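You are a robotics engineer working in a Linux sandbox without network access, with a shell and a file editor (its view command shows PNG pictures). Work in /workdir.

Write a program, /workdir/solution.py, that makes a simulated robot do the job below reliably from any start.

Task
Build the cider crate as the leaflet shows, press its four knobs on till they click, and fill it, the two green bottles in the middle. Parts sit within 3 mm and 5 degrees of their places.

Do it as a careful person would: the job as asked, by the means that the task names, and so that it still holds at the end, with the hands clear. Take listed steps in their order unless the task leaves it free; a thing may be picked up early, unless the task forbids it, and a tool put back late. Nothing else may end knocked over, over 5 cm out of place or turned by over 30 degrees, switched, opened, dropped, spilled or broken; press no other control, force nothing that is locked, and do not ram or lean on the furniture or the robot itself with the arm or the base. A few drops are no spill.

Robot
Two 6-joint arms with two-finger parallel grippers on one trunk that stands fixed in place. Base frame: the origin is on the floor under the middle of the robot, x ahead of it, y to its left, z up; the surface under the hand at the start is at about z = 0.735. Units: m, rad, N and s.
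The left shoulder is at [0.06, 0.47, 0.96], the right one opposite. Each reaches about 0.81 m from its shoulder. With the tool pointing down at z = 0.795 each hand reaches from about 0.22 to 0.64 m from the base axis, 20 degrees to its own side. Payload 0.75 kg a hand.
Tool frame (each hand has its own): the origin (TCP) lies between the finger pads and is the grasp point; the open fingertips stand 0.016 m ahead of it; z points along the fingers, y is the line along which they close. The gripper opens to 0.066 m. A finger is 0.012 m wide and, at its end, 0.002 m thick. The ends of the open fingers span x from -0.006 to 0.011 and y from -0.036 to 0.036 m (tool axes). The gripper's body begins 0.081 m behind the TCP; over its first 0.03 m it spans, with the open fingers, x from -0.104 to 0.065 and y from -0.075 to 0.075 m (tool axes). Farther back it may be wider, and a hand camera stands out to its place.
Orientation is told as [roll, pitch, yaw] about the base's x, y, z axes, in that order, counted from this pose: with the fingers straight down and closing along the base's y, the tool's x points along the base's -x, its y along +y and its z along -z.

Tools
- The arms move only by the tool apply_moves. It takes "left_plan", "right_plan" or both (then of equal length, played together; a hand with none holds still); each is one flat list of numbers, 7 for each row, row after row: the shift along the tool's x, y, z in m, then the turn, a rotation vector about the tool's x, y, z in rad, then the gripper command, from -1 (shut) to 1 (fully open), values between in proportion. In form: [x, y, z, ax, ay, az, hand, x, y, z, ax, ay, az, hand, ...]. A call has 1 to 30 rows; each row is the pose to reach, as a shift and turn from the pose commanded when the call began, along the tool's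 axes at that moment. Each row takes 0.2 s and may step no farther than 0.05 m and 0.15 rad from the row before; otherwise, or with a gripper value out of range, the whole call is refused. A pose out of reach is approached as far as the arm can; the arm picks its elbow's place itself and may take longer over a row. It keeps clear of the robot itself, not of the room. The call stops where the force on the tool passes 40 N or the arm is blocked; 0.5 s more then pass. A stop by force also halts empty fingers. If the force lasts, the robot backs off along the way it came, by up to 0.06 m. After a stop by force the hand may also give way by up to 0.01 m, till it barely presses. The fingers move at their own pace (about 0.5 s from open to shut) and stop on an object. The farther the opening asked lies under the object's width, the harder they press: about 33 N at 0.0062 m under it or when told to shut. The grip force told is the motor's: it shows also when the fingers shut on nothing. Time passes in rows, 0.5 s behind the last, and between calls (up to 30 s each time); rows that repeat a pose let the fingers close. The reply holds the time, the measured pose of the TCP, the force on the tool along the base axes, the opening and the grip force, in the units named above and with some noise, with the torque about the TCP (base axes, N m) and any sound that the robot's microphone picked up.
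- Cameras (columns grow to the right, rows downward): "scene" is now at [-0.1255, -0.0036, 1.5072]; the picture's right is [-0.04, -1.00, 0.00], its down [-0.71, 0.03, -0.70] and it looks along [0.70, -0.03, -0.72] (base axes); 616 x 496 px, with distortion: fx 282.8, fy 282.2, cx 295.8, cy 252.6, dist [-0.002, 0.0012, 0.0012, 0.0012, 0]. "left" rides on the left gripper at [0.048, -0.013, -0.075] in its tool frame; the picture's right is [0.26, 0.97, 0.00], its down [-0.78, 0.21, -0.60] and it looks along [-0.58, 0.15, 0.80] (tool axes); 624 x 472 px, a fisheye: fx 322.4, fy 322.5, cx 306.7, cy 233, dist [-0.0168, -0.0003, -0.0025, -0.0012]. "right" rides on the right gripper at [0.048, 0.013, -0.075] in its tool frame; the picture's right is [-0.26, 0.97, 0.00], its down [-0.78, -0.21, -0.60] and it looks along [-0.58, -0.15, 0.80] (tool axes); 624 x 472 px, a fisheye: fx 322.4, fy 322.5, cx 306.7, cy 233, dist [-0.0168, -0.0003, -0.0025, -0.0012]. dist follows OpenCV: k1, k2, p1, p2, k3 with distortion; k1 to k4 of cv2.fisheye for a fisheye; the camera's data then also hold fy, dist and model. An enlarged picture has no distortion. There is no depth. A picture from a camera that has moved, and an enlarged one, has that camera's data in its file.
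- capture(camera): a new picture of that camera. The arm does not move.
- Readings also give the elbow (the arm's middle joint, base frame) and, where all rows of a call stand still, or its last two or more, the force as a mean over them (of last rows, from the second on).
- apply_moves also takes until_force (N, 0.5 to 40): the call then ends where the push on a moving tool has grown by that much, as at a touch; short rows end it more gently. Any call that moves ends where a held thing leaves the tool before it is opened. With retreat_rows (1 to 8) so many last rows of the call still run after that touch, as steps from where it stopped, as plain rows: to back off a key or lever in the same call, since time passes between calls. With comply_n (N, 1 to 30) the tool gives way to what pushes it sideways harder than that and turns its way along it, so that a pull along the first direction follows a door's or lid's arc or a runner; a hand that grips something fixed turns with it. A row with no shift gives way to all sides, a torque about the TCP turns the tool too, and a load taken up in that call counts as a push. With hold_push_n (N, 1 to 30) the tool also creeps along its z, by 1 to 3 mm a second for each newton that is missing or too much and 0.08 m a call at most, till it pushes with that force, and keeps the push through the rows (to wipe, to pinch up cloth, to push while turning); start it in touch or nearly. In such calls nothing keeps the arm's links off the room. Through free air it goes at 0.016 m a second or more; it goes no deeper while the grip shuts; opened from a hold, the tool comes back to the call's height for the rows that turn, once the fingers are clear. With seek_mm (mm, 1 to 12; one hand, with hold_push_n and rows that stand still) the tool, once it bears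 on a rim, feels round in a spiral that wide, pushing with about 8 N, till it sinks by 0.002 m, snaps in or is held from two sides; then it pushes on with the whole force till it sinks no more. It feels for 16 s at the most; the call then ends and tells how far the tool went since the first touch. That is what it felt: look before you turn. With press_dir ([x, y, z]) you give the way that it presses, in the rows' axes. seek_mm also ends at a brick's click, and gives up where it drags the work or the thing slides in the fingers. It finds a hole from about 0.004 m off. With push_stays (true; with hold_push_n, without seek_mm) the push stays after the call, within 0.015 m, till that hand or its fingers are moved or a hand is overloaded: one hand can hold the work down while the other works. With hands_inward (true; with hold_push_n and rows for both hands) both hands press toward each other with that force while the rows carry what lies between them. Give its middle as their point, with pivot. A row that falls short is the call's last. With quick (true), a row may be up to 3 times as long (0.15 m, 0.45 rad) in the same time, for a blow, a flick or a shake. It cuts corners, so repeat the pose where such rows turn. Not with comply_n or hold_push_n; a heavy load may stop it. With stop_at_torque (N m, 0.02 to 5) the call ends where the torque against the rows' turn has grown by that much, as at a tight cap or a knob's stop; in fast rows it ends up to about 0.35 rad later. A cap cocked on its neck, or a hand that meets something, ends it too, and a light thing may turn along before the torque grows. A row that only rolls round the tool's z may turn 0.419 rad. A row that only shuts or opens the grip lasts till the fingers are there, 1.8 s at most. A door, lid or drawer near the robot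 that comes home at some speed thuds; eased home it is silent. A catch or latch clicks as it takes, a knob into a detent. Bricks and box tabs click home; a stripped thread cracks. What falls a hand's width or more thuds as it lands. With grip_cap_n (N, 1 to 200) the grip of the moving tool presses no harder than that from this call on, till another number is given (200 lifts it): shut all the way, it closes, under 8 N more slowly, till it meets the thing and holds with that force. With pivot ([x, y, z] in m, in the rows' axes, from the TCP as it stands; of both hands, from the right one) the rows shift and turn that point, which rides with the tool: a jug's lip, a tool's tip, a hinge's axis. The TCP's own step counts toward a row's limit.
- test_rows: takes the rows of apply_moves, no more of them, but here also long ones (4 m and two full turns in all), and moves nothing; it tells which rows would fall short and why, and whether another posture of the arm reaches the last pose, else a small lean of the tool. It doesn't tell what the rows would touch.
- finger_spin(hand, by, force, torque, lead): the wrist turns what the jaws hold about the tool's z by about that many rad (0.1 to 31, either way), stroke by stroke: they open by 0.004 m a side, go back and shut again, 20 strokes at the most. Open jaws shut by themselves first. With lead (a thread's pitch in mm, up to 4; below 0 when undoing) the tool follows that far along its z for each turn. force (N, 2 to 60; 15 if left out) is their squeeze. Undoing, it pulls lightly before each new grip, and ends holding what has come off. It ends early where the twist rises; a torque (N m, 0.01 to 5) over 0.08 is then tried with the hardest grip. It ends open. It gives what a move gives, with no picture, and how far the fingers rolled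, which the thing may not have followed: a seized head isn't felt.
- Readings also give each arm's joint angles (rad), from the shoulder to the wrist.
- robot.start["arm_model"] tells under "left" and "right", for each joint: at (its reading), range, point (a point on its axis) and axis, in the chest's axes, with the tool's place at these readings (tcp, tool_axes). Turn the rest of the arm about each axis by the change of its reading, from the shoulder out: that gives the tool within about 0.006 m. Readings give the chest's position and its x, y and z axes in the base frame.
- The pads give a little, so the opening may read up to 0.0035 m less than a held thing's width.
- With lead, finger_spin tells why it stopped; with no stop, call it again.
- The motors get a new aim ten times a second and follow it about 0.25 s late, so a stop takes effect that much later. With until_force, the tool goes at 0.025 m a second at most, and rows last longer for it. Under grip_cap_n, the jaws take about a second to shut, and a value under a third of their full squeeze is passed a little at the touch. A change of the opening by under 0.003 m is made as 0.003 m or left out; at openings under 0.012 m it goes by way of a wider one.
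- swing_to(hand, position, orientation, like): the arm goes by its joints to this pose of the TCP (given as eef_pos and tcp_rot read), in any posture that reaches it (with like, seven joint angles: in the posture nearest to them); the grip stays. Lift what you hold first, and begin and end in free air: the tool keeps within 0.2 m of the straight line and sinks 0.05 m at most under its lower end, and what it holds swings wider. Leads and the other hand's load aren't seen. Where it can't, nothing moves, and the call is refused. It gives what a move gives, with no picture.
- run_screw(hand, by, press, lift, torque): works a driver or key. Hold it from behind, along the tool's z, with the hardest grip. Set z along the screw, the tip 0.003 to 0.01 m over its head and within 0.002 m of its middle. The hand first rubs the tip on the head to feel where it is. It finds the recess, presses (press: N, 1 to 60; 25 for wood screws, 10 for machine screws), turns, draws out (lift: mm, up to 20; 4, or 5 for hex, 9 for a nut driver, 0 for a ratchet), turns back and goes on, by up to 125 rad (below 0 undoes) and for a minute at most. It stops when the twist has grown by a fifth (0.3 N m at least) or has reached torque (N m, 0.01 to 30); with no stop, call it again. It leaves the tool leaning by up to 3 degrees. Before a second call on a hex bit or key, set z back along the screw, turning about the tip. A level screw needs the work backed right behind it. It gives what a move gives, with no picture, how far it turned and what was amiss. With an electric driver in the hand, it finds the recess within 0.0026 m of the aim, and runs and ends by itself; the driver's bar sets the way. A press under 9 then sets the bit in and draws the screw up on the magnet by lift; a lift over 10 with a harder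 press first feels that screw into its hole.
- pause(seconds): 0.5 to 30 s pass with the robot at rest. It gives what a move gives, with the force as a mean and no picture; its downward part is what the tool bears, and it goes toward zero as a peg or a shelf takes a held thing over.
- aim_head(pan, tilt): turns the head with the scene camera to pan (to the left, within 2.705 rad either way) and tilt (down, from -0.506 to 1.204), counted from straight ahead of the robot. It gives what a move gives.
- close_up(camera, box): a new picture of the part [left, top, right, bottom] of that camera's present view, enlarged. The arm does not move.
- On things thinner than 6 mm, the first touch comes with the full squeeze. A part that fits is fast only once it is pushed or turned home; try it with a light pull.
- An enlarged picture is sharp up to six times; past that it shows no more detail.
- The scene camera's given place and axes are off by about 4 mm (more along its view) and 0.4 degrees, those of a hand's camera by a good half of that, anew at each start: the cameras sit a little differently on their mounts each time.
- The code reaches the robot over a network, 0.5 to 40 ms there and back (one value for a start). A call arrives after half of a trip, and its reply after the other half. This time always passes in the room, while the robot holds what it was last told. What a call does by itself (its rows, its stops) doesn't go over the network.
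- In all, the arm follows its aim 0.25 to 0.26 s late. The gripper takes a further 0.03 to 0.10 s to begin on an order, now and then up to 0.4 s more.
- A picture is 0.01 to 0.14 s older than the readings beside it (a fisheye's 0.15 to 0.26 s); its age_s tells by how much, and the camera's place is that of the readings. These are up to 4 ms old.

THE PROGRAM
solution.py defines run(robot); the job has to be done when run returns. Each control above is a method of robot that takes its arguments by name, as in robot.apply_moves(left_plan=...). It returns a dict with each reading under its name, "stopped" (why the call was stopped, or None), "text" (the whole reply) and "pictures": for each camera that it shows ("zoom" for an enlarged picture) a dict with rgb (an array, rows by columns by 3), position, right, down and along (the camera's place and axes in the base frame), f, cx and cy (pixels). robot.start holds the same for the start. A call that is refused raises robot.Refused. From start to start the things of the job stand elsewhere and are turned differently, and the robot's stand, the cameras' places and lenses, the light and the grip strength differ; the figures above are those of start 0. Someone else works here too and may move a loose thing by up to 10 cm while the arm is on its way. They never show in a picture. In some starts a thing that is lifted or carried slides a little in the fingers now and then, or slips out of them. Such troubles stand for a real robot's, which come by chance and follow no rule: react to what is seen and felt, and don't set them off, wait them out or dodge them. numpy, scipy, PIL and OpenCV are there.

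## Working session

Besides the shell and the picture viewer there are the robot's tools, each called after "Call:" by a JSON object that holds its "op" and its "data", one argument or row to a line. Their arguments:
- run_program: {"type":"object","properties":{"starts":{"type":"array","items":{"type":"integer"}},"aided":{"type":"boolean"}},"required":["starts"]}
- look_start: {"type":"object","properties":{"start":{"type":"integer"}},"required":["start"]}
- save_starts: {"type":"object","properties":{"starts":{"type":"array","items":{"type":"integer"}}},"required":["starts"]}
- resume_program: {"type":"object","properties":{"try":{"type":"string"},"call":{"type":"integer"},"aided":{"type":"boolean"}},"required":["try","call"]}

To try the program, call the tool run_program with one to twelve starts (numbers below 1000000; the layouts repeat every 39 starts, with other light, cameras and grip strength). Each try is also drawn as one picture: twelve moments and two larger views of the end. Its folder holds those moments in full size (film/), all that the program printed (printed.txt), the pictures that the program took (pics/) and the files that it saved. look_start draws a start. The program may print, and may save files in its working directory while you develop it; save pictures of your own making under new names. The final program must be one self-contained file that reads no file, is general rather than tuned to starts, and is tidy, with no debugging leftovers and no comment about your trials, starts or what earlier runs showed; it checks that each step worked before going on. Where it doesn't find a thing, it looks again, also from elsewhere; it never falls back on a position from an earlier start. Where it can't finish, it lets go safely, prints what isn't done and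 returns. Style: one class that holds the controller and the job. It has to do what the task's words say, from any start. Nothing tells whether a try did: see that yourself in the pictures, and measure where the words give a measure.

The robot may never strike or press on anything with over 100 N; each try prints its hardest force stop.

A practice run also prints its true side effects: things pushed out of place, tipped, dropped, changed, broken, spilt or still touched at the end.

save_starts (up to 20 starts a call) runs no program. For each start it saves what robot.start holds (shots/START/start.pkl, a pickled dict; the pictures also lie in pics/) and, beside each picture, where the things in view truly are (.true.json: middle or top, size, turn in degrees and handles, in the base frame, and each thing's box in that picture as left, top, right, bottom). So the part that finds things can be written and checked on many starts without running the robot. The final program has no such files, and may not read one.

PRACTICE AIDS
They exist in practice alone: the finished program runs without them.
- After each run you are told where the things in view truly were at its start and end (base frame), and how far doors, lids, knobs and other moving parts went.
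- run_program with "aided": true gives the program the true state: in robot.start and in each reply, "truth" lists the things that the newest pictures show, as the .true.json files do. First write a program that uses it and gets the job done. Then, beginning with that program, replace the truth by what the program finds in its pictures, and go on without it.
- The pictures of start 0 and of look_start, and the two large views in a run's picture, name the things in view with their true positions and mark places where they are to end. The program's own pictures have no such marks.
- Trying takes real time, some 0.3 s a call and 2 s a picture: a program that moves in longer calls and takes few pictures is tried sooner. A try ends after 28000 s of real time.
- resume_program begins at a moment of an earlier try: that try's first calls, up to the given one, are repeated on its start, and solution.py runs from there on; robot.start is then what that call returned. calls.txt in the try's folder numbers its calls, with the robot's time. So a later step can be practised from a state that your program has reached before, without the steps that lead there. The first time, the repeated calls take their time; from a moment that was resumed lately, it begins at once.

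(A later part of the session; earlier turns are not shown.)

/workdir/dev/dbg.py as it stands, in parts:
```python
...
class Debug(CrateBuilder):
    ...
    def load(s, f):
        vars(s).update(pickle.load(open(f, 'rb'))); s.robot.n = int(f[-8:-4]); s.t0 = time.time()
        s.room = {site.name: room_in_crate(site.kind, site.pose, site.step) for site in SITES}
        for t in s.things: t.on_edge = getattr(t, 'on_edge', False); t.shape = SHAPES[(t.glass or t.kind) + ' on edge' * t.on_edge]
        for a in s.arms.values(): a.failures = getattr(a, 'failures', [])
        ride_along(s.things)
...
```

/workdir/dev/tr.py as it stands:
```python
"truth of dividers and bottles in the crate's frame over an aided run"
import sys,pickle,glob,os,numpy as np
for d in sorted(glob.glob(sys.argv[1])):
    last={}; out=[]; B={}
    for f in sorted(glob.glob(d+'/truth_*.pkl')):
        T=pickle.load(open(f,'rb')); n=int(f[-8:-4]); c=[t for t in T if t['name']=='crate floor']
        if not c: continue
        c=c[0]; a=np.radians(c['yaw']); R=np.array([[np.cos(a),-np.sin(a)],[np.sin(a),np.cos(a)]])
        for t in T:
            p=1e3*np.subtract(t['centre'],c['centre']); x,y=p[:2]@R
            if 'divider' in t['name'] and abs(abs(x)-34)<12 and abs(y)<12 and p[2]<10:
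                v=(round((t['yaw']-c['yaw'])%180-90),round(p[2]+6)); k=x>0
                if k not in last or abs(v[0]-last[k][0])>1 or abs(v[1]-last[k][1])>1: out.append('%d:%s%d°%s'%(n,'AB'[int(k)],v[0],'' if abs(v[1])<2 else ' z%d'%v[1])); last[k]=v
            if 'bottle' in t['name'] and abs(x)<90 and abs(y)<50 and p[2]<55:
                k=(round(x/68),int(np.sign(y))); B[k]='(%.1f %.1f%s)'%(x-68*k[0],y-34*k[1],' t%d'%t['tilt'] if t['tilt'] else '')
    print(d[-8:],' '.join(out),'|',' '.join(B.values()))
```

Call:
{"op": "run_program", "data": {
  "starts": [132,133,134,136,137,138,141,142,143,145,146,147],
  "aided": true
}}

```text
start 132: the program ran to its end; ended at 1614 s after 1080 calls; force stops 0; side effects: none; picture: runs/038_start132/film.png
truly, at the start (base frame, m): crate floor middle [0.54, 0.028, 0.785], turned -97.0 degrees; short slat middle [0.502, 0.206, 0.744], turned 0.0 degrees; long slat middle [0.282, 0.334, 0.744], turned -79.0 degrees; short slat middle [0.634, 0.262, 0.744], turned -2.0 degrees; long slat middle [0.362, 0.334, 0.744], turned 99.0 degrees; short slat middle [0.651, 0.34, 0.744], turned -174.0 degrees; long slat middle [0.277, 0.07, 0.744], turned -85.0 degrees; short slat middle [0.517, 0.492, 0.744], turned -48.0 degrees; long slat middle [0.352, 0.073, 0.744], turned -79.0 degrees; cross divider middle [0.34, -0.18, 0.773], turned 0.0 degrees; cross divider middle [0.34, -0.23, 0.773], turned 0.0 degrees; stubby cider bottle middle [0.518, -0.185, 0.82], turned -76.0 degrees; stubby apple juice bottle middle [0.447, -0.298, 0.82], turned 29.0 degrees; stubby cider bottle middle [0.459, -0.409, 0.82], turned -87.0 degrees; stubby cider bottle middle [0.665, -0.278, 0.82], turned -12.0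 degrees; stubby apple juice bottle middle [0.571, -0.301, 0.82], turned -115.0 degrees
truly, at the end (base frame, m): crate floor middle [0.366, -0.019, 0.785], turned -180.0 degrees; short slat middle [0.476, -0.018, 0.758], turned 90.0 degrees; long slat middle [0.366, -0.096, 0.812], turned -180.0 degrees; short slat middle [0.476, -0.019, 0.794], turned -90.0 degrees; long slat middle [0.366, 0.057, 0.812], turned -180.0 degrees; short slat middle [0.256, -0.02, 0.794], turned 90.0 degrees; long slat middle [0.366, 0.057, 0.776], turned 0.0 degrees; short slat middle [0.256, -0.019, 0.758], turned -90.0 degrees; long slat middle [0.366, -0.096, 0.776], turned -180.0 degrees; cross divider middle [0.332, -0.02, 0.779], turned -92.0 degrees; cross divider middle [0.4, -0.019, 0.779], turned -89.0 degrees; stubby cider bottle middle [0.436, -0.054, 0.834], turned -61.0 degrees; stubby apple juice bottle middle [0.368, 0.015, 0.834], turned 89.0 degrees; stubby cider bottle middle [0.434, 0.017, 0.834], turned -87.0 degrees; stubby cider bottle middle [0.299, 0.014, 0.834], turned -27.0 degrees; stubby apple juice bottle middle [0.366, -0.053, 0.834], turned -83.0 degrees
Looking anew: a long is not where it was
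Looking anew: there is no way to bring a short to its place
Looking anew: a bottle is not where it was
Looking anew: the left arm was stopped: stopped in row 5 (left hand): the held thing left the tool; the commanded pose is now the measured one
Looking anew: the right arm was stopped: stopped in row 6 (right hand): the held thing left the tool; the commanded pose is now the measured one
Looking anew: a knob does not click
The crate is built, its knobs have clicked and it is filled.
real 2212 s, in calls 1932 s; open sites 0

start 133: the program ran to its end; ended at 1314 s after 873 calls; force stops 0; side effects: none; picture: runs/038_start133/film.png
truly, at the start (base frame, m): crate floor middle [0.538, 0.098, 0.785], turned -84.0 degrees; short slat middle [0.566, 0.28, 0.744], turned 11.0 degrees; long slat middle [0.315, 0.407, 0.744], turned -90.0 degrees; short slat middle [0.548, 0.345, 0.744], turned -7.0 degrees; long slat middle [0.388, 0.418, 0.744], turned -86.0 degrees; short slat middle [0.579, 0.397, 0.744], turned 2.0 degrees; long slat middle [0.271, 0.095, 0.744], turned -84.0 degrees; short slat middle [0.507, 0.576, 0.744], turned 43.0 degrees; long slat middle [0.396, 0.089, 0.744], turned -86.0 degrees; cross divider middle [0.34, -0.08, 0.773], turned 0.0 degrees; cross divider middle [0.34, -0.13, 0.773], turned 0.0 degrees; stubby cider bottle middle [0.477, -0.09, 0.82], turned -83.0 degrees; stubby apple juice bottle middle [0.48, -0.198, 0.82], turned -112.0 degrees; stubby cider bottle middle [0.465, -0.286, 0.82], turned -100.0 degrees; stubby cider bottle middle [0.583, -0.096, 0.82], turned -73.0 degrees; stubby apple juice bottle middle [0.602, -0.21, 0.82], turned -90.0 degrees
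truly, at the end (base frame, m): crate floor middle [0.374, 0.078, 0.785], turned -1.0 degrees; short slat middle [0.484, 0.075, 0.794], turned -91.0 degrees; long slat middle [0.373, 0.001, 0.812], turned 179.0 degrees; short slat middle [0.484, 0.075, 0.758], turned 89.0 degrees; long slat middle [0.375, 0.154, 0.812], turned -1.0 degrees; short slat middle [0.264, 0.08, 0.794], turned -91.0 degrees; long slat middle [0.373, 0.001, 0.776], turned 179.0 degrees; short slat middle [0.264, 0.079, 0.758], turned -91.0 degrees; long slat middle [0.376, 0.154, 0.776], turned -1.0 degrees; cross divider middle [0.409, 0.077, 0.779], turned 89.0 degrees; cross divider middle [0.341, 0.078, 0.779], turned 89.0 degrees; stubby cider bottle middle [0.443, 0.043, 0.834], turned 3.0 degrees; stubby apple juice bottle middle [0.374, 0.111, 0.834], turned -138.0 degrees; stubby cider bottle middle [0.444, 0.111, 0.834], turned 31.0 degrees; stubby cider bottle middle [0.306, 0.114, 0.834], turned -44.0 degrees; stubby apple juice bottle middle [0.374, 0.044, 0.834], turned -91.0 degrees
Looking anew: the right arm was stopped: stopped in row 6 (right hand): the held thing left the tool; the commanded pose is now the measured one
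The crate is built, its knobs have clicked and it is filled.
real 1788 s, in calls 1567 s; open sites 0

start 134: the program ran to its end; ended at 1238 s after 809 calls; force stops 0; side effects: none; picture: runs/038_start134/film.png
truly, at the start (base frame, m): crate floor middle [0.495, 0.029, 0.785], turned -94.0 degrees; short slat middle [0.492, 0.202, 0.744], turned 176.0 degrees; long slat middle [0.298, 0.236, 0.744], turned 88.0 degrees; short slat middle [0.489, 0.258, 0.744], turned 8.0 degrees; long slat middle [0.354, 0.275, 0.744], turned -85.0 degrees; short slat middle [0.484, 0.459, 0.744], turned -8.0 degrees; long slat middle [0.273, -0.038, 0.744], turned -86.0 degrees; short slat middle [0.656, 0.383, 0.744], turned 15.0 degrees; long slat middle [0.363, 0.013, 0.744], turned -87.0 degrees; cross divider middle [0.34, -0.18, 0.773], turned 0.0 degrees; cross divider middle [0.34, -0.23, 0.773], turned 0.0 degrees; stubby cider bottle middle [0.555, -0.215, 0.82], turned -68.0 degrees; stubby apple juice bottle middle [0.45, -0.29, 0.82], turned -95.0 degrees; stubby cider bottle middle [0.441, -0.413, 0.82], turned -162.0 degrees; stubby cider bottle middle [0.659, -0.282, 0.82], turned 18.0 degrees; stubby apple juice bottle middle [0.57, -0.295, 0.82], turned -90.0 degrees
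truly, at the end (base frame, m): crate floor middle [0.441, -0.595, 0.785], turned -165.0 degrees; short slat middle [0.547, -0.567, 0.758], turned 104.0 degrees; long slat middle [0.46, -0.669, 0.812], turned 15.0 degrees; short slat middle [0.547, -0.568, 0.794], turned 105.0 degrees; long slat middle [0.422, -0.521, 0.812], turned -165.0 degrees; short slat middle [0.334, -0.623, 0.794], turned -76.0 degrees; long slat middle [0.459, -0.668, 0.776], turned -165.0 degrees; short slat middle [0.335, -0.623, 0.758], turned -75.0 degrees; long slat middle [0.422, -0.522, 0.776], turned -165.0 degrees; cross divider middle [0.407, -0.603, 0.779], turned -77.0 degrees; cross divider middle [0.474, -0.587, 0.779], turned -74.0 degrees; stubby cider bottle middle [0.497, -0.546, 0.834], turned -53.0 degrees; stubby apple juice bottle middle [0.451, -0.628, 0.834], turned -80.0 degrees; stubby cider bottle middle [0.514, -0.61, 0.834], turned -147.0 degrees; stubby cider bottle middle [0.366, -0.579, 0.834], turned -72.0 degrees; stubby apple juice bottle middle [0.433, -0.563, 0.834], turned -75.0 degrees
Looking anew: a short is not where it was
The crate is built, its knobs have clicked and it is filled.
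real 1703 s, in calls 1480 s; open sites 0

start 136: the program ran to its end; ended at 1181 s after 781 calls; force stops 0; side effects: none; picture: runs/038_start136/film.png
truly, at the start (base frame, m): crate floor middle [0.531, -0.084, 0.785], turned -100.0 degrees; short slat middle [0.553, 0.1, 0.744], turned 1.0 degrees; long slat middle [0.275, 0.169, 0.744], turned 88.0 degrees; short slat middle [0.522, 0.162, 0.744], turned 3.0 degrees; long slat middle [0.356, 0.197, 0.744], turned -91.0 degrees; short slat middle [0.591, 0.238, 0.744], turned 17.0 degrees; long slat middle [0.295, -0.111, 0.744], turned -83.0 degrees; short slat middle [0.563, 0.379, 0.744], turned -50.0 degrees; long slat middle [0.377, -0.073, 0.744], turned -98.0 degrees; cross divider middle [0.34, -0.28, 0.773], turned 0.0 degrees; cross divider middle [0.34, -0.33, 0.773], turned 0.0 degrees; stubby cider bottle middle [0.557, -0.304, 0.82], turned -82.0 degrees; stubby apple juice bottle middle [0.468, -0.391, 0.82], turned 124.0 degrees; stubby cider bottle middle [0.459, -0.499, 0.82], turned -90.0 degrees; stubby cider bottle middle [0.657, -0.39, 0.82], turned -132.0 degrees; stubby apple juice bottle middle [0.557, -0.393, 0.82], turned -94.0 degrees
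truly, at the end (base frame, m): crate floor middle [0.399, -0.699, 0.785], turned -166.0 degrees; short slat middle [0.293, -0.726, 0.758], turned -76.0 degrees; long slat middle [0.418, -0.773, 0.812], turned 14.0 degrees; short slat middle [0.505, -0.672, 0.758], turned -76.0 degrees; long slat middle [0.381, -0.626, 0.812], turned -166.0 degrees; short slat middle [0.292, -0.726, 0.794], turned 104.0 degrees; long slat middle [0.417, -0.773, 0.776], turned -166.0 degrees; short slat middle [0.506, -0.673, 0.794], turned -76.0 degrees; long slat middle [0.38, -0.626, 0.776], turned -166.0 degrees; cross divider middle [0.366, -0.708, 0.779], turned -76.0 degrees; cross divider middle [0.432, -0.691, 0.779], turned -76.0 degrees; stubby cider bottle middle [0.342, -0.749, 0.834], turned -67.0 degrees; stubby apple juice bottle middle [0.406, -0.732, 0.834], turned 139.0 degrees; stubby cider bottle middle [0.457, -0.651, 0.834], turned -75.0 degrees; stubby cider bottle middle [0.325, -0.684, 0.834], turned 138.0 degrees; stubby apple juice bottle middle [0.39, -0.668, 0.834], turned -79.0 degrees
Looking anew: a bottle is not where it was
The crate is built, its knobs have clicked and it is filled.
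real 1616 s, in calls 1404 s; open sites 0

start 137: the program ran to its end; ended at 1316 s after 868 calls; force stops 0; side effects: none; picture: runs/038_start137/film.png
truly, at the start (base frame, m): crate floor middle [0.51, -0.09, 0.785], turned -74.0 degrees; short slat middle [0.559, 0.095, 0.744], turned -5.0 degrees; long slat middle [0.419, 0.35, 0.744], turned -178.0 degrees; short slat middle [0.565, 0.143, 0.744], turned -2.0 degrees; long slat middle [0.351, 0.177, 0.744], turned -91.0 degrees; short slat middle [0.586, 0.215, 0.744], turned 7.0 degrees; long slat middle [0.275, -0.045, 0.744], turned -91.0 degrees; short slat middle [0.614, 0.288, 0.744], turned -11.0 degrees; long slat middle [0.345, -0.107, 0.744], turned -82.0 degrees; cross divider middle [0.34, -0.28, 0.773], turned 0.0 degrees; cross divider middle [0.34, -0.33, 0.773], turned 0.0 degrees; stubby cider bottle middle [0.466, -0.302, 0.82], turned -122.0 degrees; stubby apple juice bottle middle [0.486, -0.407, 0.82], turned -78.0 degrees; stubby cider bottle middle [0.451, -0.513, 0.82], turned -100.0 degrees; stubby cider bottle middle [0.735, -0.373, 0.82], turned -100.0 degrees; stubby apple juice bottle middle [0.611, -0.313, 0.82], turned -73.0 degrees
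truly, at the end (base frame, m): crate floor middle [0.404, -0.698, 0.785], turned -165.0 degrees; short slat middle [0.297, -0.726, 0.758], turned -75.0 degrees; long slat middle [0.384, -0.624, 0.812], turned 15.0 degrees; short slat middle [0.51, -0.671, 0.794], turned 105.0 degrees; long slat middle [0.422, -0.772, 0.812], turned -166.0 degrees; short slat middle [0.51, -0.671, 0.758], turned -76.0 degrees; long slat middle [0.422, -0.772, 0.776], turned -166.0 degrees; short slat middle [0.296, -0.725, 0.794], turned 105.0 degrees; long slat middle [0.385, -0.624, 0.776], turned -166.0 degrees; cross divider middle [0.436, -0.689, 0.779], turned -75.0 degrees; cross divider middle [0.371, -0.706, 0.779], turned -77.0 degrees; stubby cider bottle middle [0.478, -0.713, 0.834], turned 117.0 degrees; stubby apple juice bottle middle [0.412, -0.732, 0.834], turned 162.0 degrees; stubby cider bottle middle [0.46, -0.649, 0.834], turned 140.0 degrees; stubby cider bottle middle [0.33, -0.682, 0.834], turned 173.0 degrees; stubby apple juice bottle middle [0.394, -0.666, 0.834], turned -163.0 degrees
Looking anew: a crate is not where it was
The crate is built, its knobs have clicked and it is filled.
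real 1790 s, in calls 1582 s; open sites 0

start 138: the program ran to its end; ended at 1316 s after 885 calls; force stops 0; side effects: none; picture: runs/038_start138/film.png
truly, at the start (base frame, m): crate floor middle [0.494, 0.028, 0.785], turned 101.0 degrees; short slat middle [0.434, 0.278, 0.744], turned 85.0 degrees; long slat middle [0.295, 0.356, 0.744], turned -89.0 degrees; short slat middle [0.654, 0.306, 0.744], turned -176.0 degrees; long slat middle [0.342, 0.365, 0.744], turned -88.0 degrees; short slat middle [0.529, 0.498, 0.744], turned -169.0 degrees; long slat middle [0.294, 0.062, 0.744], turned -94.0 degrees; short slat middle [0.592, 0.386, 0.744], turned -3.0 degrees; long slat middle [0.343, 0.087, 0.744], turned -90.0 degrees; cross divider middle [0.34, -0.13, 0.773], turned 0.0 degrees; cross divider middle [0.34, -0.18, 0.773], turned 0.0 degrees; stubby cider bottle middle [0.486, -0.165, 0.82], turned 177.0 degrees; stubby apple juice bottle middle [0.442, -0.244, 0.82], turned -103.0 degrees; stubby cider bottle middle [0.438, -0.346, 0.82], turned 158.0 degrees; stubby cider bottle middle [0.57, -0.155, 0.82], turned -90.0 degrees; stubby apple juice bottle middle [0.527, -0.246, 0.82], turned 10.0 degrees
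truly, at the end (base frame, m): crate floor middle [0.363, 0.068, 0.785], turned 179.0 degrees; short slat middle [0.253, 0.07, 0.758], turned 89.0 degrees; long slat middle [0.365, 0.143, 0.812], turned -1.0 degrees; short slat middle [0.473, 0.065, 0.794], turned 89.0 degrees; long slat middle [0.365, 0.143, 0.776], turned -1.0 degrees; short slat middle [0.473, 0.065, 0.758], turned -91.0 degrees; long slat middle [0.361, -0.009, 0.812], turned 179.0 degrees; short slat middle [0.252, 0.07, 0.794], turned -91.0 degrees; long slat middle [0.361, -0.009, 0.776], turned 179.0 degrees; cross divider middle [0.397, 0.067, 0.779], turned 89.0 degrees; cross divider middle [0.329, 0.068, 0.779], turned 90.0 degrees; stubby cider bottle middle [0.433, 0.099, 0.834], turned -33.0 degrees; stubby apple juice bottle middle [0.363, 0.033, 0.834], turned -60.0 degrees; stubby cider bottle middle [0.293, 0.035, 0.834], turned -159.0 degrees; stubby cider bottle middle [0.433, 0.032, 0.834], turned -107.0 degrees; stubby apple juice bottle middle [0.363, 0.101, 0.834], turned -6.0 degrees
Looking anew: a bottle is not where it was
Looking anew: a long is not where it was
The crate is built, its knobs have clicked and it is filled.
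real 1863 s, in calls 1654 s; open sites 0

start 141: the program ran to its end; ended at 1402 s after 931 calls; force stops 0; side effects: none; picture: runs/038_start141/film.png
truly, at the start (base frame, m): crate floor middle [0.522, -0.015, 0.785], turned -86.0 degrees; short slat middle [0.52, 0.2, 0.744], turned 0.0 degrees; long slat middle [0.333, 0.324, 0.744], turned 77.0 degrees; short slat middle [0.502, 0.251, 0.744], turned -169.0 degrees; long slat middle [0.498, 0.163, 0.744], turned 0.0 degrees; short slat middle [0.744, 0.277, 0.744], turned 20.0 degrees; long slat middle [0.296, 0.032, 0.744], turned -98.0 degrees; short slat middle [0.498, 0.4, 0.744], turned 155.0 degrees; long slat middle [0.376, -0.005, 0.744], turned -84.0 degrees; cross divider middle [0.34, -0.18, 0.773], turned 0.0 degrees; cross divider middle [0.34, -0.23, 0.773], turned 0.0 degrees; stubby cider bottle middle [0.486, -0.2, 0.82], turned -119.0 degrees; stubby apple juice bottle middle [0.465, -0.301, 0.82], turned -92.0 degrees; stubby cider bottle middle [0.484, -0.38, 0.82], turned -89.0 degrees; stubby cider bottle middle [0.603, -0.208, 0.82], turned -78.0 degrees; stubby apple juice bottle middle [0.574, -0.302, 0.82], turned -97.0 degrees
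truly, at the end (base frame, m): crate floor middle [0.332, -0.014, 0.785], turned -91.0 degrees; short slat middle [0.331, -0.123, 0.794], turned 179.0 degrees; long slat middle [0.408, -0.015, 0.776], turned 89.0 degrees; short slat middle [0.331, -0.124, 0.758], turned 180.0 degrees; long slat middle [0.256, -0.012, 0.812], turned -91.0 degrees; short slat middle [0.334, 0.097, 0.794], turned -1.0 degrees; long slat middle [0.409, -0.015, 0.812], turned -91.0 degrees; short slat middle [0.333, 0.096, 0.758], turned 179.0 degrees; long slat middle [0.256, -0.013, 0.776], turned -91.0 degrees; cross divider middle [0.332, 0.02, 0.779], turned 0.0 degrees; cross divider middle [0.331, -0.047, 0.779], turned -4.0 degrees; stubby cider bottle middle [0.366, 0.054, 0.834], turned -59.0 degrees; stubby apple juice bottle middle [0.367, -0.013, 0.834], turned -82.0 degrees; stubby cider bottle middle [0.301, 0.055, 0.834], turned -120.0 degrees; stubby cider bottle middle [0.366, -0.081, 0.834], turned -108.0 degrees; stubby apple juice bottle middle [0.299, -0.012, 0.834], turned -83.0 degrees
Looking anew: the right arm was stopped: stopped in row 6 (right hand): the held thing left the tool; the commanded pose is now the measured one
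Looking anew: the right arm was stopped: stopped in row 4 (right hand): the held thing left the tool; the commanded pose is now the measured one
The crate is built, its knobs have clicked and it is filled.
real 1978 s, in calls 1697 s; open sites 0

start 142: the program ran to its end; ended at 1391 s after 924 calls; force stops 0; side effects: none; picture: runs/038_start142/film.png
truly, at the start (base frame, m): crate floor middle [0.586, 0.073, 0.785], turned -79.0 degrees; short slat middle [0.54, 0.265, 0.744], turned 2.0 degrees; long slat middle [0.339, 0.374, 0.744], turned -90.0 degrees; short slat middle [0.57, 0.306, 0.744], turned 0.0 degrees; long slat middle [0.415, 0.366, 0.744], turned -95.0 degrees; short slat middle [0.581, 0.359, 0.744], turned -2.0 degrees; long slat middle [0.363, 0.076, 0.744], turned -88.0 degrees; short slat middle [0.495, 0.514, 0.744], turned 102.0 degrees; long slat middle [0.42, 0.066, 0.744], turned -83.0 degrees; cross divider middle [0.39, -0.13, 0.773], turned 0.0 degrees; cross divider middle [0.39, -0.18, 0.773], turned 0.0 degrees; stubby cider bottle middle [0.529, -0.162, 0.82], turned -95.0 degrees; stubby apple juice bottle middle [0.552, -0.25, 0.82], turned -78.0 degrees; stubby cider bottle middle [0.452, -0.371, 0.82], turned -63.0 degrees; stubby cider bottle middle [0.646, -0.132, 0.82], turned -73.0 degrees; stubby apple juice bottle middle [0.731, -0.216, 0.82], turned -77.0 degrees
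truly, at the end (base frame, m): crate floor middle [0.412, 0.08, 0.785], turned -2.0 degrees; short slat middle [0.521, 0.076, 0.758], turned -92.0 degrees; long slat middle [0.409, 0.004, 0.812], turned -2.0 degrees; short slat middle [0.302, 0.084, 0.794], turned -92.0 degrees; long slat middle [0.415, 0.156, 0.812], turned -2.0 degrees; short slat middle [0.522, 0.076, 0.794], turned -92.0 degrees; long slat middle [0.415, 0.156, 0.776], turned -2.0 degrees; short slat middle [0.302, 0.084, 0.758], turned 88.0 degrees; long slat middle [0.409, 0.004, 0.776], turned -2.0 degrees; cross divider middle [0.377, 0.081, 0.779], turned 88.0 degrees; cross divider middle [0.446, 0.079, 0.779], turned 88.0 degrees; stubby cider bottle middle [0.481, 0.111, 0.834], turned 18.0 degrees; stubby apple juice bottle middle [0.414, 0.113, 0.834], turned 12.0 degrees; stubby cider bottle middle [0.479, 0.044, 0.834], turned -95.0 degrees; stubby cider bottle middle [0.342, 0.049, 0.834], turned -76.0 degrees; stubby apple juice bottle middle [0.41, 0.047, 0.834], turned -62.0 degrees
Looking anew: the left arm was stopped: stopped in row 6 (left hand): the held thing left the tool; the commanded pose is now the measured one
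The crate is built, its knobs have clicked and it is filled.
real 1941 s, in calls 1749 s; open sites 0

start 143: the program ran to its end; ended at 1254 s after 895 calls; force stops 0; side effects: none; picture: runs/038_start143/film.png
truly, at the start (base frame, m): crate floor middle [0.527, 0.115, 0.785], turned -85.0 degrees; short slat middle [0.52, 0.3, 0.744], turned 0.0 degrees; long slat middle [0.291, 0.415, 0.744], turned -82.0 degrees; short slat middle [0.555, 0.354, 0.744], turned 179.0 degrees; long slat middle [0.38, 0.407, 0.744], turned -94.0 degrees; short slat middle [0.517, 0.401, 0.744], turned 2.0 degrees; long slat middle [0.284, 0.139, 0.744], turned -95.0 degrees; short slat middle [0.582, 0.575, 0.744], turned -117.0 degrees; long slat middle [0.369, 0.114, 0.744], turned -95.0 degrees; cross divider middle [0.34, -0.08, 0.773], turned 0.0 degrees; cross divider middle [0.34, -0.13, 0.773], turned 0.0 degrees; stubby cider bottle middle [0.472, -0.098, 0.82], turned -89.0 degrees; stubby apple juice bottle middle [0.438, -0.191, 0.82], turned -73.0 degrees; stubby cider bottle middle [0.459, -0.3, 0.82], turned -75.0 degrees; stubby cider bottle middle [0.546, -0.071, 0.82], turned -90.0 degrees; stubby apple juice bottle middle [0.645, -0.213, 0.82], turned -100.0 degrees
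truly, at the end (base frame, m): crate floor middle [0.367, 0.089, 0.785], turned -1.0 degrees; short slat middle [0.257, 0.092, 0.794], turned -91.0 degrees; long slat middle [0.365, 0.013, 0.812], turned 179.0 degrees; short slat middle [0.477, 0.087, 0.758], turned -91.0 degrees; long slat middle [0.369, 0.165, 0.812], turned -1.0 degrees; short slat middle [0.477, 0.087, 0.794], turned -91.0 degrees; long slat middle [0.369, 0.165, 0.776], turned -1.0 degrees; short slat middle [0.258, 0.091, 0.758], turned 89.0 degrees; long slat middle [0.366, 0.013, 0.776], turned 179.0 degrees; cross divider middle [0.334, 0.09, 0.779], turned 87.0 degrees; cross divider middle [0.402, 0.089, 0.779], turned 91.0 degrees; stubby cider bottle middle [0.435, 0.053, 0.834], turned -135.0 degrees; stubby apple juice bottle middle [0.37, 0.123, 0.834], turned -15.0 degrees; stubby cider bottle middle [0.436, 0.121, 0.834], turned -77.0 degrees; stubby cider bottle middle [0.3, 0.056, 0.834], turned -91.0 degrees; stubby apple juice bottle middle [0.367, 0.054, 0.834], turned -59.0 degrees
The crate is built, its knobs have clicked and it is filled.
real 1823 s, in calls 1591 s; open sites 0

start 145: the program ran to its end; ended at 1174 s after 788 calls; force stops 0; side effects: none; picture: runs/038_start145/film.png
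truly, at the start (base frame, m): crate floor middle [0.506, 0.044, 0.785], turned -90.0 degrees; short slat middle [0.493, 0.246, 0.744], turned 1.0 degrees; long slat middle [0.298, 0.303, 0.744], turned -84.0 degrees; short slat middle [0.546, 0.496, 0.744], turned -8.0 degrees; long slat middle [0.354, 0.288, 0.744], turned -92.0 degrees; short slat middle [0.559, 0.316, 0.744], turned 180.0 degrees; long slat middle [0.268, 0.02, 0.744], turned -91.0 degrees; short slat middle [0.524, 0.395, 0.744], turned -1.0 degrees; long slat middle [0.375, -0.015, 0.744], turned -86.0 degrees; cross divider middle [0.34, -0.18, 0.773], turned 0.0 degrees; cross divider middle [0.34, -0.23, 0.773], turned 0.0 degrees; stubby cider bottle middle [0.492, -0.208, 0.82], turned -75.0 degrees; stubby apple juice bottle middle [0.425, -0.299, 0.82], turned -93.0 degrees; stubby cider bottle middle [0.447, -0.405, 0.82], turned 59.0 degrees; stubby cider bottle middle [0.574, -0.214, 0.82], turned 81.0 degrees; stubby apple juice bottle middle [0.715, -0.269, 0.82], turned -70.0 degrees
truly, at the end (base frame, m): crate floor middle [0.372, 0.025, 0.785], turned 1.0 degrees; short slat middle [0.262, 0.025, 0.794], turned -90.0 degrees; long slat middle [0.372, 0.101, 0.812], turned 1.0 degrees; short slat middle [0.482, 0.026, 0.794], turned -90.0 degrees; long slat middle [0.371, 0.101, 0.776], turned 1.0 degrees; short slat middle [0.262, 0.025, 0.758], turned 90.0 degrees; long slat middle [0.374, -0.051, 0.812], turned -179.0 degrees; short slat middle [0.482, 0.026, 0.758], turned 91.0 degrees; long slat middle [0.373, -0.051, 0.776], turned -179.0 degrees; cross divider middle [0.339, 0.025, 0.779], turned 91.0 degrees; cross divider middle [0.407, 0.026, 0.779], turned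 91.0 degrees; stubby cider bottle middle [0.442, 0.061, 0.834], turned 16.0 degrees; stubby apple juice bottle middle [0.373, 0.06, 0.834], turned -16.0 degrees; stubby cider bottle middle [0.443, -0.007, 0.834], turned 60.0 degrees; stubby cider bottle middle [0.307, -0.011, 0.834], turned 81.0 degrees; stubby apple juice bottle middle [0.373, -0.009, 0.834], turned 19.0 degrees
The crate is built, its knobs have clicked and it is filled.
real 1684 s, in calls 1485 s; open sites 0

start 146: the program ran to its end; ended at 1388 s after 953 calls; force stops 0; side effects: none; picture: runs/038_start146/film.png
truly, at the start (base frame, m): crate floor middle [0.504, -0.018, 0.785], turned -89.0 degrees; short slat middle [0.536, 0.184, 0.744], turned 16.0 degrees; long slat middle [0.272, 0.304, 0.744], turned -84.0 degrees; short slat middle [0.484, 0.258, 0.744], turned 1.0 degrees; long slat middle [0.332, 0.322, 0.744], turned -87.0 degrees; short slat middle [0.569, 0.327, 0.744], turned -15.0 degrees; long slat middle [0.278, 0.014, 0.744], turned -81.0 degrees; short slat middle [0.472, 0.387, 0.744], turned 180.0 degrees; long slat middle [0.379, 0.024, 0.744], turned -88.0 degrees; cross divider middle [0.34, -0.18, 0.773], turned 0.0 degrees; cross divider middle [0.34, -0.23, 0.773], turned 0.0 degrees; stubby cider bottle middle [0.48, -0.202, 0.82], turned 173.0 degrees; stubby apple juice bottle middle [0.489, -0.286, 0.82], turned -109.0 degrees; stubby cider bottle middle [0.429, -0.404, 0.82], turned -14.0 degrees; stubby cider bottle middle [0.686, -0.31, 0.82], turned 32.0 degrees; stubby apple juice bottle middle [0.596, -0.268, 0.82], turned -107.0 degrees
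truly, at the end (base frame, m): crate floor middle [0.366, 0.026, 0.785], turned -180.0 degrees; short slat middle [0.476, 0.026, 0.794], turned -90.0 degrees; long slat middle [0.366, 0.102, 0.812], turned 0.0 degrees; short slat middle [0.256, 0.025, 0.794], turned -90.0 degrees; long slat middle [0.365, 0.102, 0.776], turned 0.0 degrees; short slat middle [0.256, 0.026, 0.758], turned -90.0 degrees; long slat middle [0.366, -0.05, 0.776], turned -180.0 degrees; short slat middle [0.476, 0.026, 0.758], turned -90.0 degrees; long slat middle [0.366, -0.05, 0.812], turned -180.0 degrees; cross divider middle [0.401, 0.026, 0.779], turned 88.0 degrees; cross divider middle [0.332, 0.026, 0.779], turned 93.0 degrees; stubby cider bottle middle [0.434, 0.061, 0.834], turned 157.0 degrees; stubby apple juice bottle middle [0.366, 0.059, 0.834], turned -34.0 degrees; stubby cider bottle middle [0.297, 0.061, 0.834], turned -29.0 degrees; stubby cider bottle middle [0.297, -0.008, 0.834], turned 9.0 degrees; stubby apple juice bottle middle [0.365, -0.009, 0.834], turned -91.0 degrees
Looking anew: a long is not where it was
Looking anew: a short is not where it was
Looking anew: the left arm was stopped: stopped in row 6 (left hand): the held thing left the tool; the commanded pose is now the measured one
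Looking anew: the right arm was stopped: stopped in row 9 (right hand): the held thing left the tool; the commanded pose is now the measured one
The crate is built, its knobs have clicked and it is filled.
real 1917 s, in calls 1676 s; open sites 0

start 147: the program ran to its end; ended at 694 s after 270 calls; force stops 0; side effects: none; picture: runs/038_start147/film.png
truly, at the start (base frame, m): crate floor middle [0.53, 0.11, 0.785], turned -84.0 degrees; short slat middle [0.493, 0.284, 0.744], turned 8.0 degrees; long slat middle [0.26, 0.384, 0.744], turned -90.0 degrees; short slat middle [0.524, 0.355, 0.744], turned -175.0 degrees; long slat middle [0.359, 0.391, 0.744], turned -86.0 degrees; short slat middle [0.453, 0.505, 0.744], turned -105.0 degrees; long slat middle [0.306, 0.25, 0.744], turned -89.0 degrees; short slat middle [0.548, 0.553, 0.744], turned -91.0 degrees; long slat middle [0.356, 0.108, 0.744], turned -86.0 degrees; cross divider middle [0.34, -0.08, 0.773], turned 0.0 degrees; cross divider middle [0.34, -0.13, 0.773], turned 0.0 degrees; stubby cider bottle middle [0.453, -0.086, 0.82], turned -95.0 degrees; stubby apple juice bottle middle [0.469, -0.199, 0.82], turned -95.0 degrees; stubby cider bottle middle [0.497, -0.308, 0.82], turned -91.0 degrees; stubby cider bottle middle [0.57, -0.095, 0.82], turned -29.0 degrees; stubby apple juice bottle middle [0.65, -0.193, 0.82], turned -102.0 degrees
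truly, at the end (base frame, m): crate floor middle [0.36, 0.074, 0.785], turned 0.0 degrees; short slat middle [0.56, 0.177, 0.744], turned -91.0 degrees; long slat middle [0.26, 0.384, 0.744], turned -90.0 degrees; short slat middle [0.524, 0.355, 0.744], turned -175.0 degrees; long slat middle [0.359, 0.391, 0.744], turned -86.0 degrees; short slat middle [0.453, 0.505, 0.744], turned -105.0 degrees; long slat middle [0.384, 0.6, 0.744], turned 31.0 degrees; short slat middle [0.548, 0.553, 0.744], turned -91.0 degrees; long slat middle [0.31, 0.675, 0.744], turned 60.0 degrees; cross divider middle [0.34, -0.077, 0.773], turned 0.0 degrees; cross divider middle [0.283, -0.108, 0.765], turned 2.0 degrees; stubby cider bottle middle [0.56, -0.198, 0.82], turned -155.0 degrees; stubby apple juice bottle middle [0.469, -0.199, 0.82], turned -95.0 degrees; stubby cider bottle middle [0.497, -0.308, 0.82], turned -91.0 degrees; stubby cider bottle middle [0.57, -0.095, 0.82], turned -29.0 degrees; stubby apple juice bottle middle [0.65, -0.193, 0.82], turned -102.0 degrees
Looking anew: a long is not where it was
Looking anew: the left arm was stopped: stopped in row 14 (left hand): the held thing left the tool; the commanded pose is now the measured one
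Looking anew: the right arm was stopped: stopped in row 11 (right hand): the held thing left the tool; the commanded pose is now the measured one
Looking anew: a divider is not to be found
Looking anew: there is no way to bring a divider to its place
Looking anew: the fingers did not get down round a divider
Stopped: a divider is not where it was. Knobs not pressed home: 0. Not in place: 2 x divider, 4 x short, 4 x long, 4 x knob, 6 x bottle
real 1021 s, in calls 563 s; open sites 20
```

```bash
cd /workdir; python dev/tr.py 'runs/038_*'; OMP_NUM_THREADS=1 python dev/t17.py 'runs/038_*'; python dev/t10.py 'runs/038_*' | tail -1; grep -v "rows z\|ROWS z\|^.* lower \|    look\|          " runs/038_start147/log.txt | cut -c1-220
```

```text
start132 128:B0° 156:A1° 265:B-1° z-2 274:B0° 887:B-2° | (0.0 -2.0) (-2.0 0.0) (-2.0 1.0) (-1.0 1.0) (0.0 0.0)
start133 121:A0° 150:B0° | (0.6 1.8) (1.4 0.2) (-0.6 -1.0) (1.6 0.2) (-0.6 0.8) (0.6 0.0)
start134 74:B0° 106:A0° 808:B-2° | (1.4 -0.6) (1.2 1.2) (-1.1 0.5) (-0.6 1.0) (0.3 -0.9)
start136 70:B0° 100:A0° | (1.2 -0.3) (0.1 1.5) (-0.6 0.7) (1.2 1.7) (0.2 1.5)
start137 82:A0° 114:B0° 831:B-2° | (0.4 -0.4) (1.1 0.9) (1.2 1.2) (1.4 0.5) (-0.7 -0.6)
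start138 112:B0° 142:A0° | (1.4 0.2) (-1.4 1.8) (0.6 1.0) (-2.6 0.8) (-0.6 1.0)
start141 77:A-1° 106:B0° 805:A1° 849:B2° 915:B-3° | (-0.6 -1.2) (-0.4 1.8) (-1.6 1.0) (-1.4 1.0) (-1.6 1.2)
start142 110:A0° 140:B0° | (-0.9 0.6) (-0.1 -0.6) (0.8 -1.0) (0.2 0.4) (-0.8 1.0)
start143 114:A0° 150:B0° 785:A-4° 861:B2° 893:A-2° | (1.6 -0.2) (0.4 -0.8) (2.4 0.0) (0.6 -0.8) (0.6 -1.0)
start145 112:A0° 141:B0° | (2.4 -0.9) (2.6 0.8) (1.6 1.0) (2.4 0.8) (0.4 -0.0)
start146 122:A1° 154:B0° 694:B5° 712:A-3° 894:B3° | (1.0 -0.0) (0.0 -1.0) (-0.0 1.0) (1.0 -1.0) (1.0 1.0)
start147  | 
st 0 side 0 0.05 n 20 lean 11.0 radial 0.3+-1.4 tang*s 0.0+-1.0 rms 1.73 >2.5: 3 readings tang*s prev,last,relax [0.1 0.2 0.2] z 0.7+-0.6
st 0 side 0.05 0.15 n 21 lean 23.0 radial 0.4+-0.8 tang*s 0.0+-1.1 rms 1.47 >2.5: 1 readings tang*s prev,last,relax [0.1 0.1 0.2] z 0.6+-0.4
st 0 side 0.15 0.3 n 12 lean 37.0 radial 0.6+-0.9 tang*s 0.3+-1.6 rms 1.92 >2.5: 2 readings tang*s prev,last,relax [0.1 0.5 0.6] z 0.8+-0.7
st 0 side 0.3 1 n 14 lean 43.0 radial 0.4+-0.9 tang*s 0.1+-1.6 rms 1.89 >2.5: 4 readings tang*s prev,last,relax [-0.1  0.2  0.4] z 0.8+-0.8
st 1 side 0 0.05 n 11 lean 21.0 radial 0.6+-0.7 tang*s -0.2+-1.8 rms 2.03 >2.5: 2 readings tang*s prev,last,relax [0.  0.3 0.2] z 1.3+-0.9
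st 1 side 0.05 0.15 n 6 lean 16.0 radial 0.4+-1.3 tang*s -0.1+-1.1 rms 1.73 >2.5: 2 readings tang*s prev,last,relax [0.1 0.2 0.2] z 3.7+-6.4
st 1 side 0.15 0.3 n 5 lean 33.0 radial 0.8+-1.8 tang*s -0.9+-0.9 rms 2.32 >2.5: 3 readings tang*s prev,last,relax [-0.3 -0.6 -1. ] z 1.0+-0.8
st 1 side 0.3 1 n 7 lean 48.0 radial -0.2+-1.5 tang*s -0.5+-0.9 rms 1.87 >2.5: 2 readings tang*s prev,last,relax [-0.2 -0.3 -0.3] z 0.7+-0.7
76 [1.6981414  2.08392248 0.91246891 0.57781462] 0
[7 6s] SURVEY head [-1.1 -2.9 -5.1  3.7  1.9 -1.1] new 23 gone [] moved [] missing []
[15 33s] STATION  (0.3660 0.0740 0.7350 yaw 0.0 tilt 0.0) 44.0 4 44 146 444 346
[15 33s] WAY left long - RELAY cost 3.5 lean 0 (0.3121 0.2485 0.7350 yaw -88.7 tilt 0.0) (0.3900 0.6000 0.7350 yaw 30.0 tilt 0.0)
[36 90s] INSPECT long 0.27 [-0.8 -0.  -0. ] [ 0.  -0.   0.7]
[36 90s] WAY left long - RELAY cost 3.9 lean 0 (0.3627 0.1068 0.7350 yaw -85.8 tilt 0.0) (0.3150 0.6750 0.7350 yaw 60.0 tilt 0.0)
[39 97s] TROUBLE RuntimeError('a long is not where it was') 
[49 109s] SURVEY head [-0.5 -2.4 -5.3  4.3  1.4 -1.1] new [('long', '(0.3232 0.1467 0.7350 yaw -86.3 tilt 0.0)')] gone [] moved [] missing []
[49 109s] STATION  (0.3660 0.0740 0.7350 yaw 0.0 tilt 0.0) 41.1 4 41 143 341 343
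[49 109s] WAY left long - RELAY cost 3.9 lean 0 (0.3232 0.1467 0.7350 yaw -86.3 tilt 0.0) (0.3150 0.6750 0.7350 yaw 60.0 tilt 0.0)
[69 166s] INSPECT long 0.22 [-0.6 -0.3  0. ] [-0. -0.  0.]
[69 166s] WAY left crate - RELAY cost 1.4 lean 35 (0.5365 0.1095 0.7350 yaw -84.1 tilt 0.0) (0.3660 0.0740 0.7350 yaw -0.0 tilt 0.0)
   !! call 78 apply_moves STOPPED stopped in row 14 (left hand): the held thing left the tool; the commanded pose is now the measured one
   ~~ call 78 heard: thud ['stopped', 'text', 'time', 'chest position', 'chest axes', 'head pan, tilt', 'heard', 'stopped in row 14 (left hand)', 'truth', 'pictures']
[79 185s] TROUBLE RuntimeError('the left arm was stopped: stopped in row 14 (left hand): the held thing left the tool; the commanded pose is now the measured one') 
[89 196s] SURVEY head [-0.5 -2.4 -5.3  4.3  1.4 -1.1] new [] gone [] moved [('crate', [6.2, -1.6])] missing []
[89 196s] STATION passing (0.3660 0.0740 0.7350 yaw 0.0 tilt 0.0) 37.4 4 37 140 437 P37
[89 196s] WAY left crate - RELAY cost 1.9 lean 24 (0.5217 0.1175 0.7350 yaw -83.4 tilt 0.0) (0.3660 0.0740 0.7350 yaw -0.0 tilt 0.0)
[110 259s] INSPECT crate 0.43 [-0.  -1.3 -0. ] [-0.  0. -0.]
[110 259s] WAY right divider (0, -0.034, 0)  cost 0.5 lean 12 (0.3470 -0.1316 0.7430 yaw -179.8 tilt 0.0) (0.3320 0.0727 0.7490 yaw -90.0 tilt 0.0)
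   !! call 121 apply_moves STOPPED stopped in row 11 (right hand): the held thing left the tool; the commanded pose is now the measured one
[122 284s] TROUBLE RuntimeError('the right arm was stopped: stopped in row 11 (right hand): the held thing left the tool; the commanded pose is now the measured one') 
[132 297s] SURVEY head [-0.1 -3.2 -5.5  3.1  1.  -1. ] new [] gone [('divider', '(0.3511 -0.0379 0.7350 yaw -141.2 tilt 0.0)')] moved [('divider', [3.0, -3.7]), ('divider', [-0.3, 6.1])] missing ['divider']
[159 379s] TROUBLE RuntimeError('a divider is not to be found') 
[167 387s] SURVEY head [-0.1 -2.8 -5.6  3.3  1.1 -0.9] new [] gone [] moved [] missing ['divider']
[175 417s] STATION passing (0.4200 0.3800 0.7350 yaw 60.0 tilt 0.0) 2017.2 30 P2017 P2017 P2017 P2017 P2017 P2017
[175 417s] WAY left short - RELAY cost 3.7 lean 20 (0.4994 0.2837 0.7350 yaw -172.3 tilt 0.0) (0.5650 0.1750 0.7350 yaw 90.0 tilt 0.0)
[196 477s] INSPECT short 0.38 [ 1.1 -0.4 -0. ] [-0.  -0.  -0.9]
[196 477s] WAY right bottle - RELAY cost 13.5 lean 20 (0.4594 -0.0875 0.7350 yaw 0.0 tilt 0.0) (0.5650 -0.2000 0.7350 yaw -60.0 tilt 0.0)
[222 521s] INSPECT bottle 0.29 [0.4 0.7 0. ] [ 0. -0. -0.]
[222 521s] TROUBLE RuntimeError('there is no way to bring a divider to its place') 
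[232 533s] SURVEY head [-0.  -3.6 -6.   2.1  1.  -0.8] new [] gone [('divider', '(0.8636 -0.6388 0.7350 yaw -17.7 tilt 0.0)')] moved [] missing ['divider']
[243 572s] STATION  (0.3658 0.0730 0.7351 yaw -0.1 tilt 0.0) 31.4 4 31 335 P31 433
[243 572s] WAY right divider (0, -0.034, 0)  cost 0.5 lean 12 (0.3459 -0.0755 0.7430 yaw -179.9 tilt 0.0) (0.3318 0.0730 0.7491 yaw -90.1 tilt 0.0)
[250 617s] TROUBLE RuntimeError('the fingers did not get down round a divider') 
[260 630s] SURVEY head [-0.1 -3.4 -6.3  2.2  1.1 -0.7] new [] gone [('divider', '(0.7093 0.4109 0.7350 yaw -175.1 tilt 0.0)')] moved [('divider', [0.9, -11.0])] missing ['divider']
[265 650s] STATION  (0.3655 0.0730 0.7351 yaw -0.1 tilt 0.0) 30.8 4 31 335 P31 432
[265 650s] WAY left divider (0, 0.034, 0)  cost 0.8 lean 24 (0.5653 0.7906 0.7350 yaw -89.6 tilt 0.0) (0.3995 0.0729 0.7491 yaw 89.9 tilt 0.0)
[268 688s] TROUBLE RuntimeError('a divider is not where it was') 
```

View /workdir/runs/038_start147/film.png

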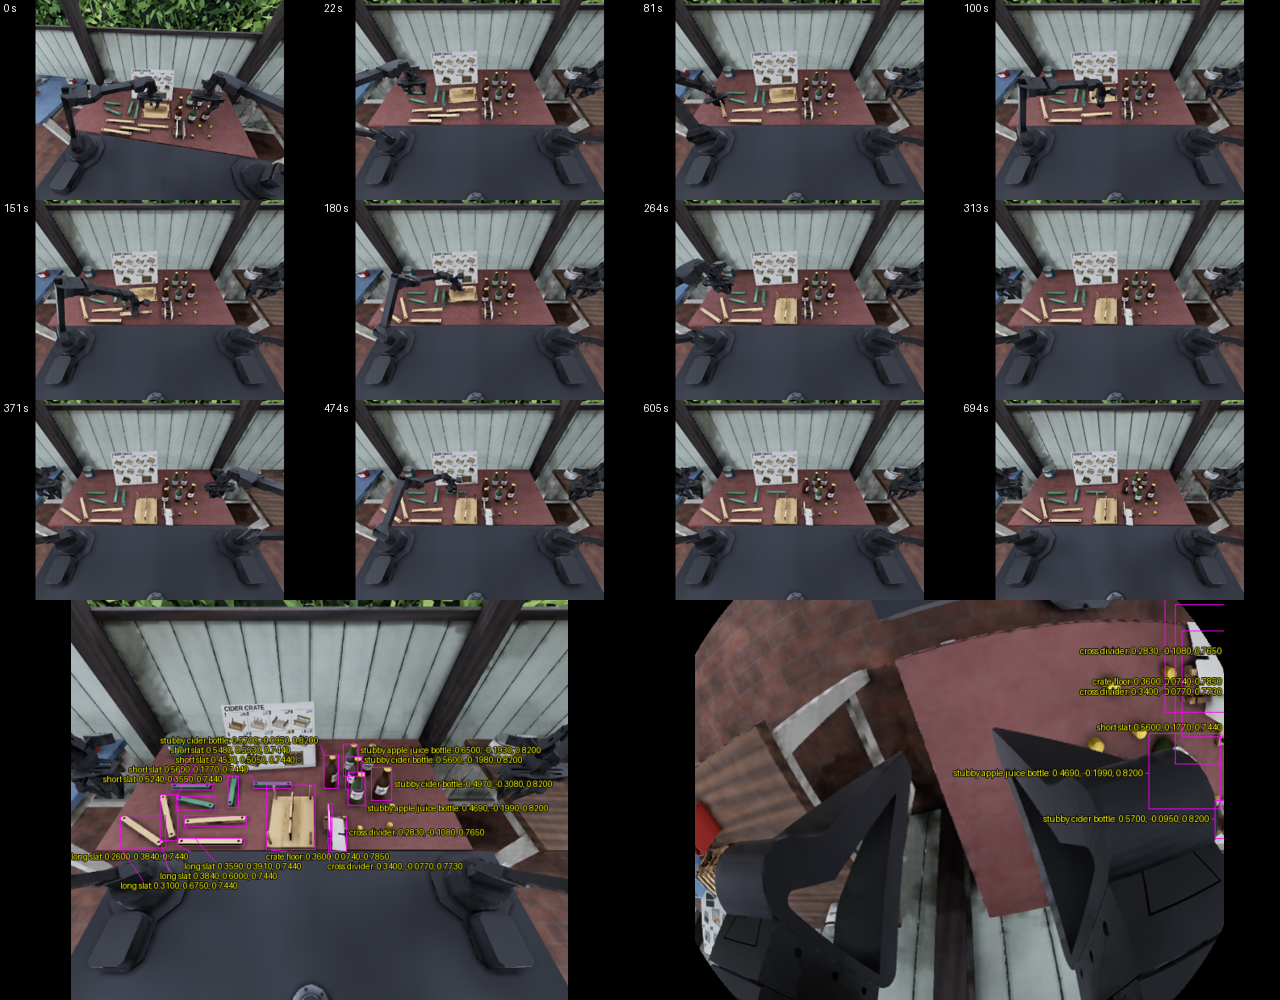

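```bash
cd /workdir; dev/lg 038_start147 74 79 | cut -c1-170; dev/lg 038_start147 116 123 | cut -c1-170; cat dev/t13.py | head -20; grep -n "RACK_BED\|DIVIDER_HEIGHT\|BOARD_TOP" src/p1_geometry.py | head; sed -n 205,225p src/p1_geometry.py
```

```text
[74 176s] l 1 rows z 68.0 miss [0.6 -0.3 -1.1] [-2.9 -3.1 -2.7] F [1.7 -1.5 3.8] open 20.0
[75 178s] l 1 rows z 60.5 miss [0.1 0.3 -1.5] [-1.3 2.6 -0.2] F [-4.6 1.4 4.2] open 20.0
[75 178s] lower 3 calls, ends [0.1 0.3 -1.5] [-1.3 2.6 -0.2]
[77 180s] l 4 rows z 81.0 miss [-1.5 0.3 -4.4] [3.4 13.9 0.3] F [3.2 -1.3 -12.6] open 5.6
 !! call 78 apply_moves STOPPED stopped in row 14 
 ~~ call 78 heard: thud ['stopped', 'text', 'time', 'chest position', 'chest axes', 'head pan, tilt', 'heard', 'stopped in row 14 
[79 185s] TROUBLE RuntimeError('the left arm was stopped: stopped in row 14 
[116 275s] r 1 rows z 91.9 miss [-0.3 -1.2 -1.6] [-3.9 1.9 2.7] F [1.6 3.2 2.9] open 20.0
[117 277s] r 1 rows z 71.6 miss [0.5 -0.9 3.2] [-2.3 -2.6 -2.] F [0.3 1.5 5.1] open 20.0
[118 278s] r 1 rows z 62.0 miss [-0.4 0. 0.6] [1.2 1.2 -3.6] F [0.4 2.2 4.4] open 20.0
[118 278s] lower 3 calls, ends [-0.4 0. 0.6] [1.2 1.2 -3.6]
[120 280s] r 4 rows z 91.5 miss [-2.3 -1.4 -1.9] [-1.5 3.9 -0.9] F [0. 0. -7.] open 4.8
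 !! call 121 apply_moves STOPPED stopped in row 11 
[122 284s] TROUBLE RuntimeError('the right arm was stopped: stopped in row 11 
import glob,re
for d in sorted(glob.glob('/workdir/runs/0*')):
    try: L=open(d+'/log.txt').read().split('\n')
    except Exception: continue
    way=''; k=0; out=[]; tot=0; since=0
    for l in L:
        if ' WAY ' in l: way=l.split('WAY')[1].split()[:2]; k+=1; since=0
        if 'rows z' in l: since+=1; z=re.search(r'z ([\d.]+)',l)[1]
        if 'STOPPED' in l and 'left the tool' in l: out.append('%s#%d(row %s, move %d, z %s)'%(way[1] if way else '?',k,re.search(r'row (\d+)',l)[1],since,z))
    if k>8 or out: print(d[14:],k,*out)
25:FLOOR_TOP, BOARD_TOP, POST_TOP = 0.014, 0.0735, 0.100
29:DIVIDER_HEIGHT, RACK_BED = 0.060, 0.008
189:    waist = BOARD_TOP - 0.030
192:    blocks += [block((a, -0.003, waist), (b, 0.003, BOARD_TOP), WOOD)
212:    "divider": shape([block((-0.064, -0.003, 0.030), (0.064, 0.003, DIVIDER_HEIGHT), WHITE),
219:    "rack": shape([block((-0.035, -0.048, 0), (0.035, 0.048, RACK_BED), RACK)] +
220:                  [block((x - 0.005, -0.043, RACK_BED), (x + 0.005, 0.043, 0.023), RACK)

SHAPES = {
    "crate": crate_shape(),
    "long": slat_shape("long", WOOD),
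    "short": slat_shape("short", GREEN),
    "long on edge": slat_on_edge("long", WOOD),
    "short on edge": slat_on_edge("short", GREEN),
    "divider": shape([block((-0.064, -0.003, 0.030), (0.064, 0.003, DIVIDER_HEIGHT), WHITE),
                      block((-0.064, -0.003, 0), (-0.0036, 0.003, 0.030), WHITE),
                      block((0.0036, -0.003, 0), (0.064, 0.003, 0.030), WHITE)]),
    "knob": shape(cones=lathe([(0, 0), (KNOB_RADIUS, 0), (KNOB_RADIUS, 0.0197),
                               (0.007, KNOB_HEIGHT), (0, KNOB_HEIGHT)], YELLOW)),
    "brown": bottle_shape(BROWN_GLASS),
    "green": bottle_shape(GREEN_GLASS),
    "rack": shape([block((-0.035, -0.048, 0), (0.035, 0.048, RACK_BED), RACK)] +
                  [block((x - 0.005, -0.043, RACK_BED), (x + 0.005, 0.043, 0.023), RACK)
                   for x in (-0.022, 0.022)]),
    "leaflet": shape([wedge((-0.212, 0.212, 0, 0.164, 0), (-0.212, 0.212, 0.156, 0.164, 0.26), WHITE)]),
}
```

```bash
cd /workdir; python - <<'E'
import pickle,cv2,numpy as np,glob
b,p=pickle.load(open('runs/038_start147/table_0132.pkl','rb'))
im=p[1]['rgb']; print(im.shape)
f=sorted(glob.glob('runs/038_start147/look_02[34]*.pkl'))[-1]; print(f)
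b,q=pickle.load(open(f,'rb'))
a=cv2.resize(im[250:480,280:560],(574,472),interpolation=cv2.INTER_CUBIC)
cv2.imwrite('v/a.jpg',np.hstack([a,q[0]['rgb']])[...,::-1])
E
```

```text
(500, 616, 3)
runs/038_start147/look_0247.pkl
```

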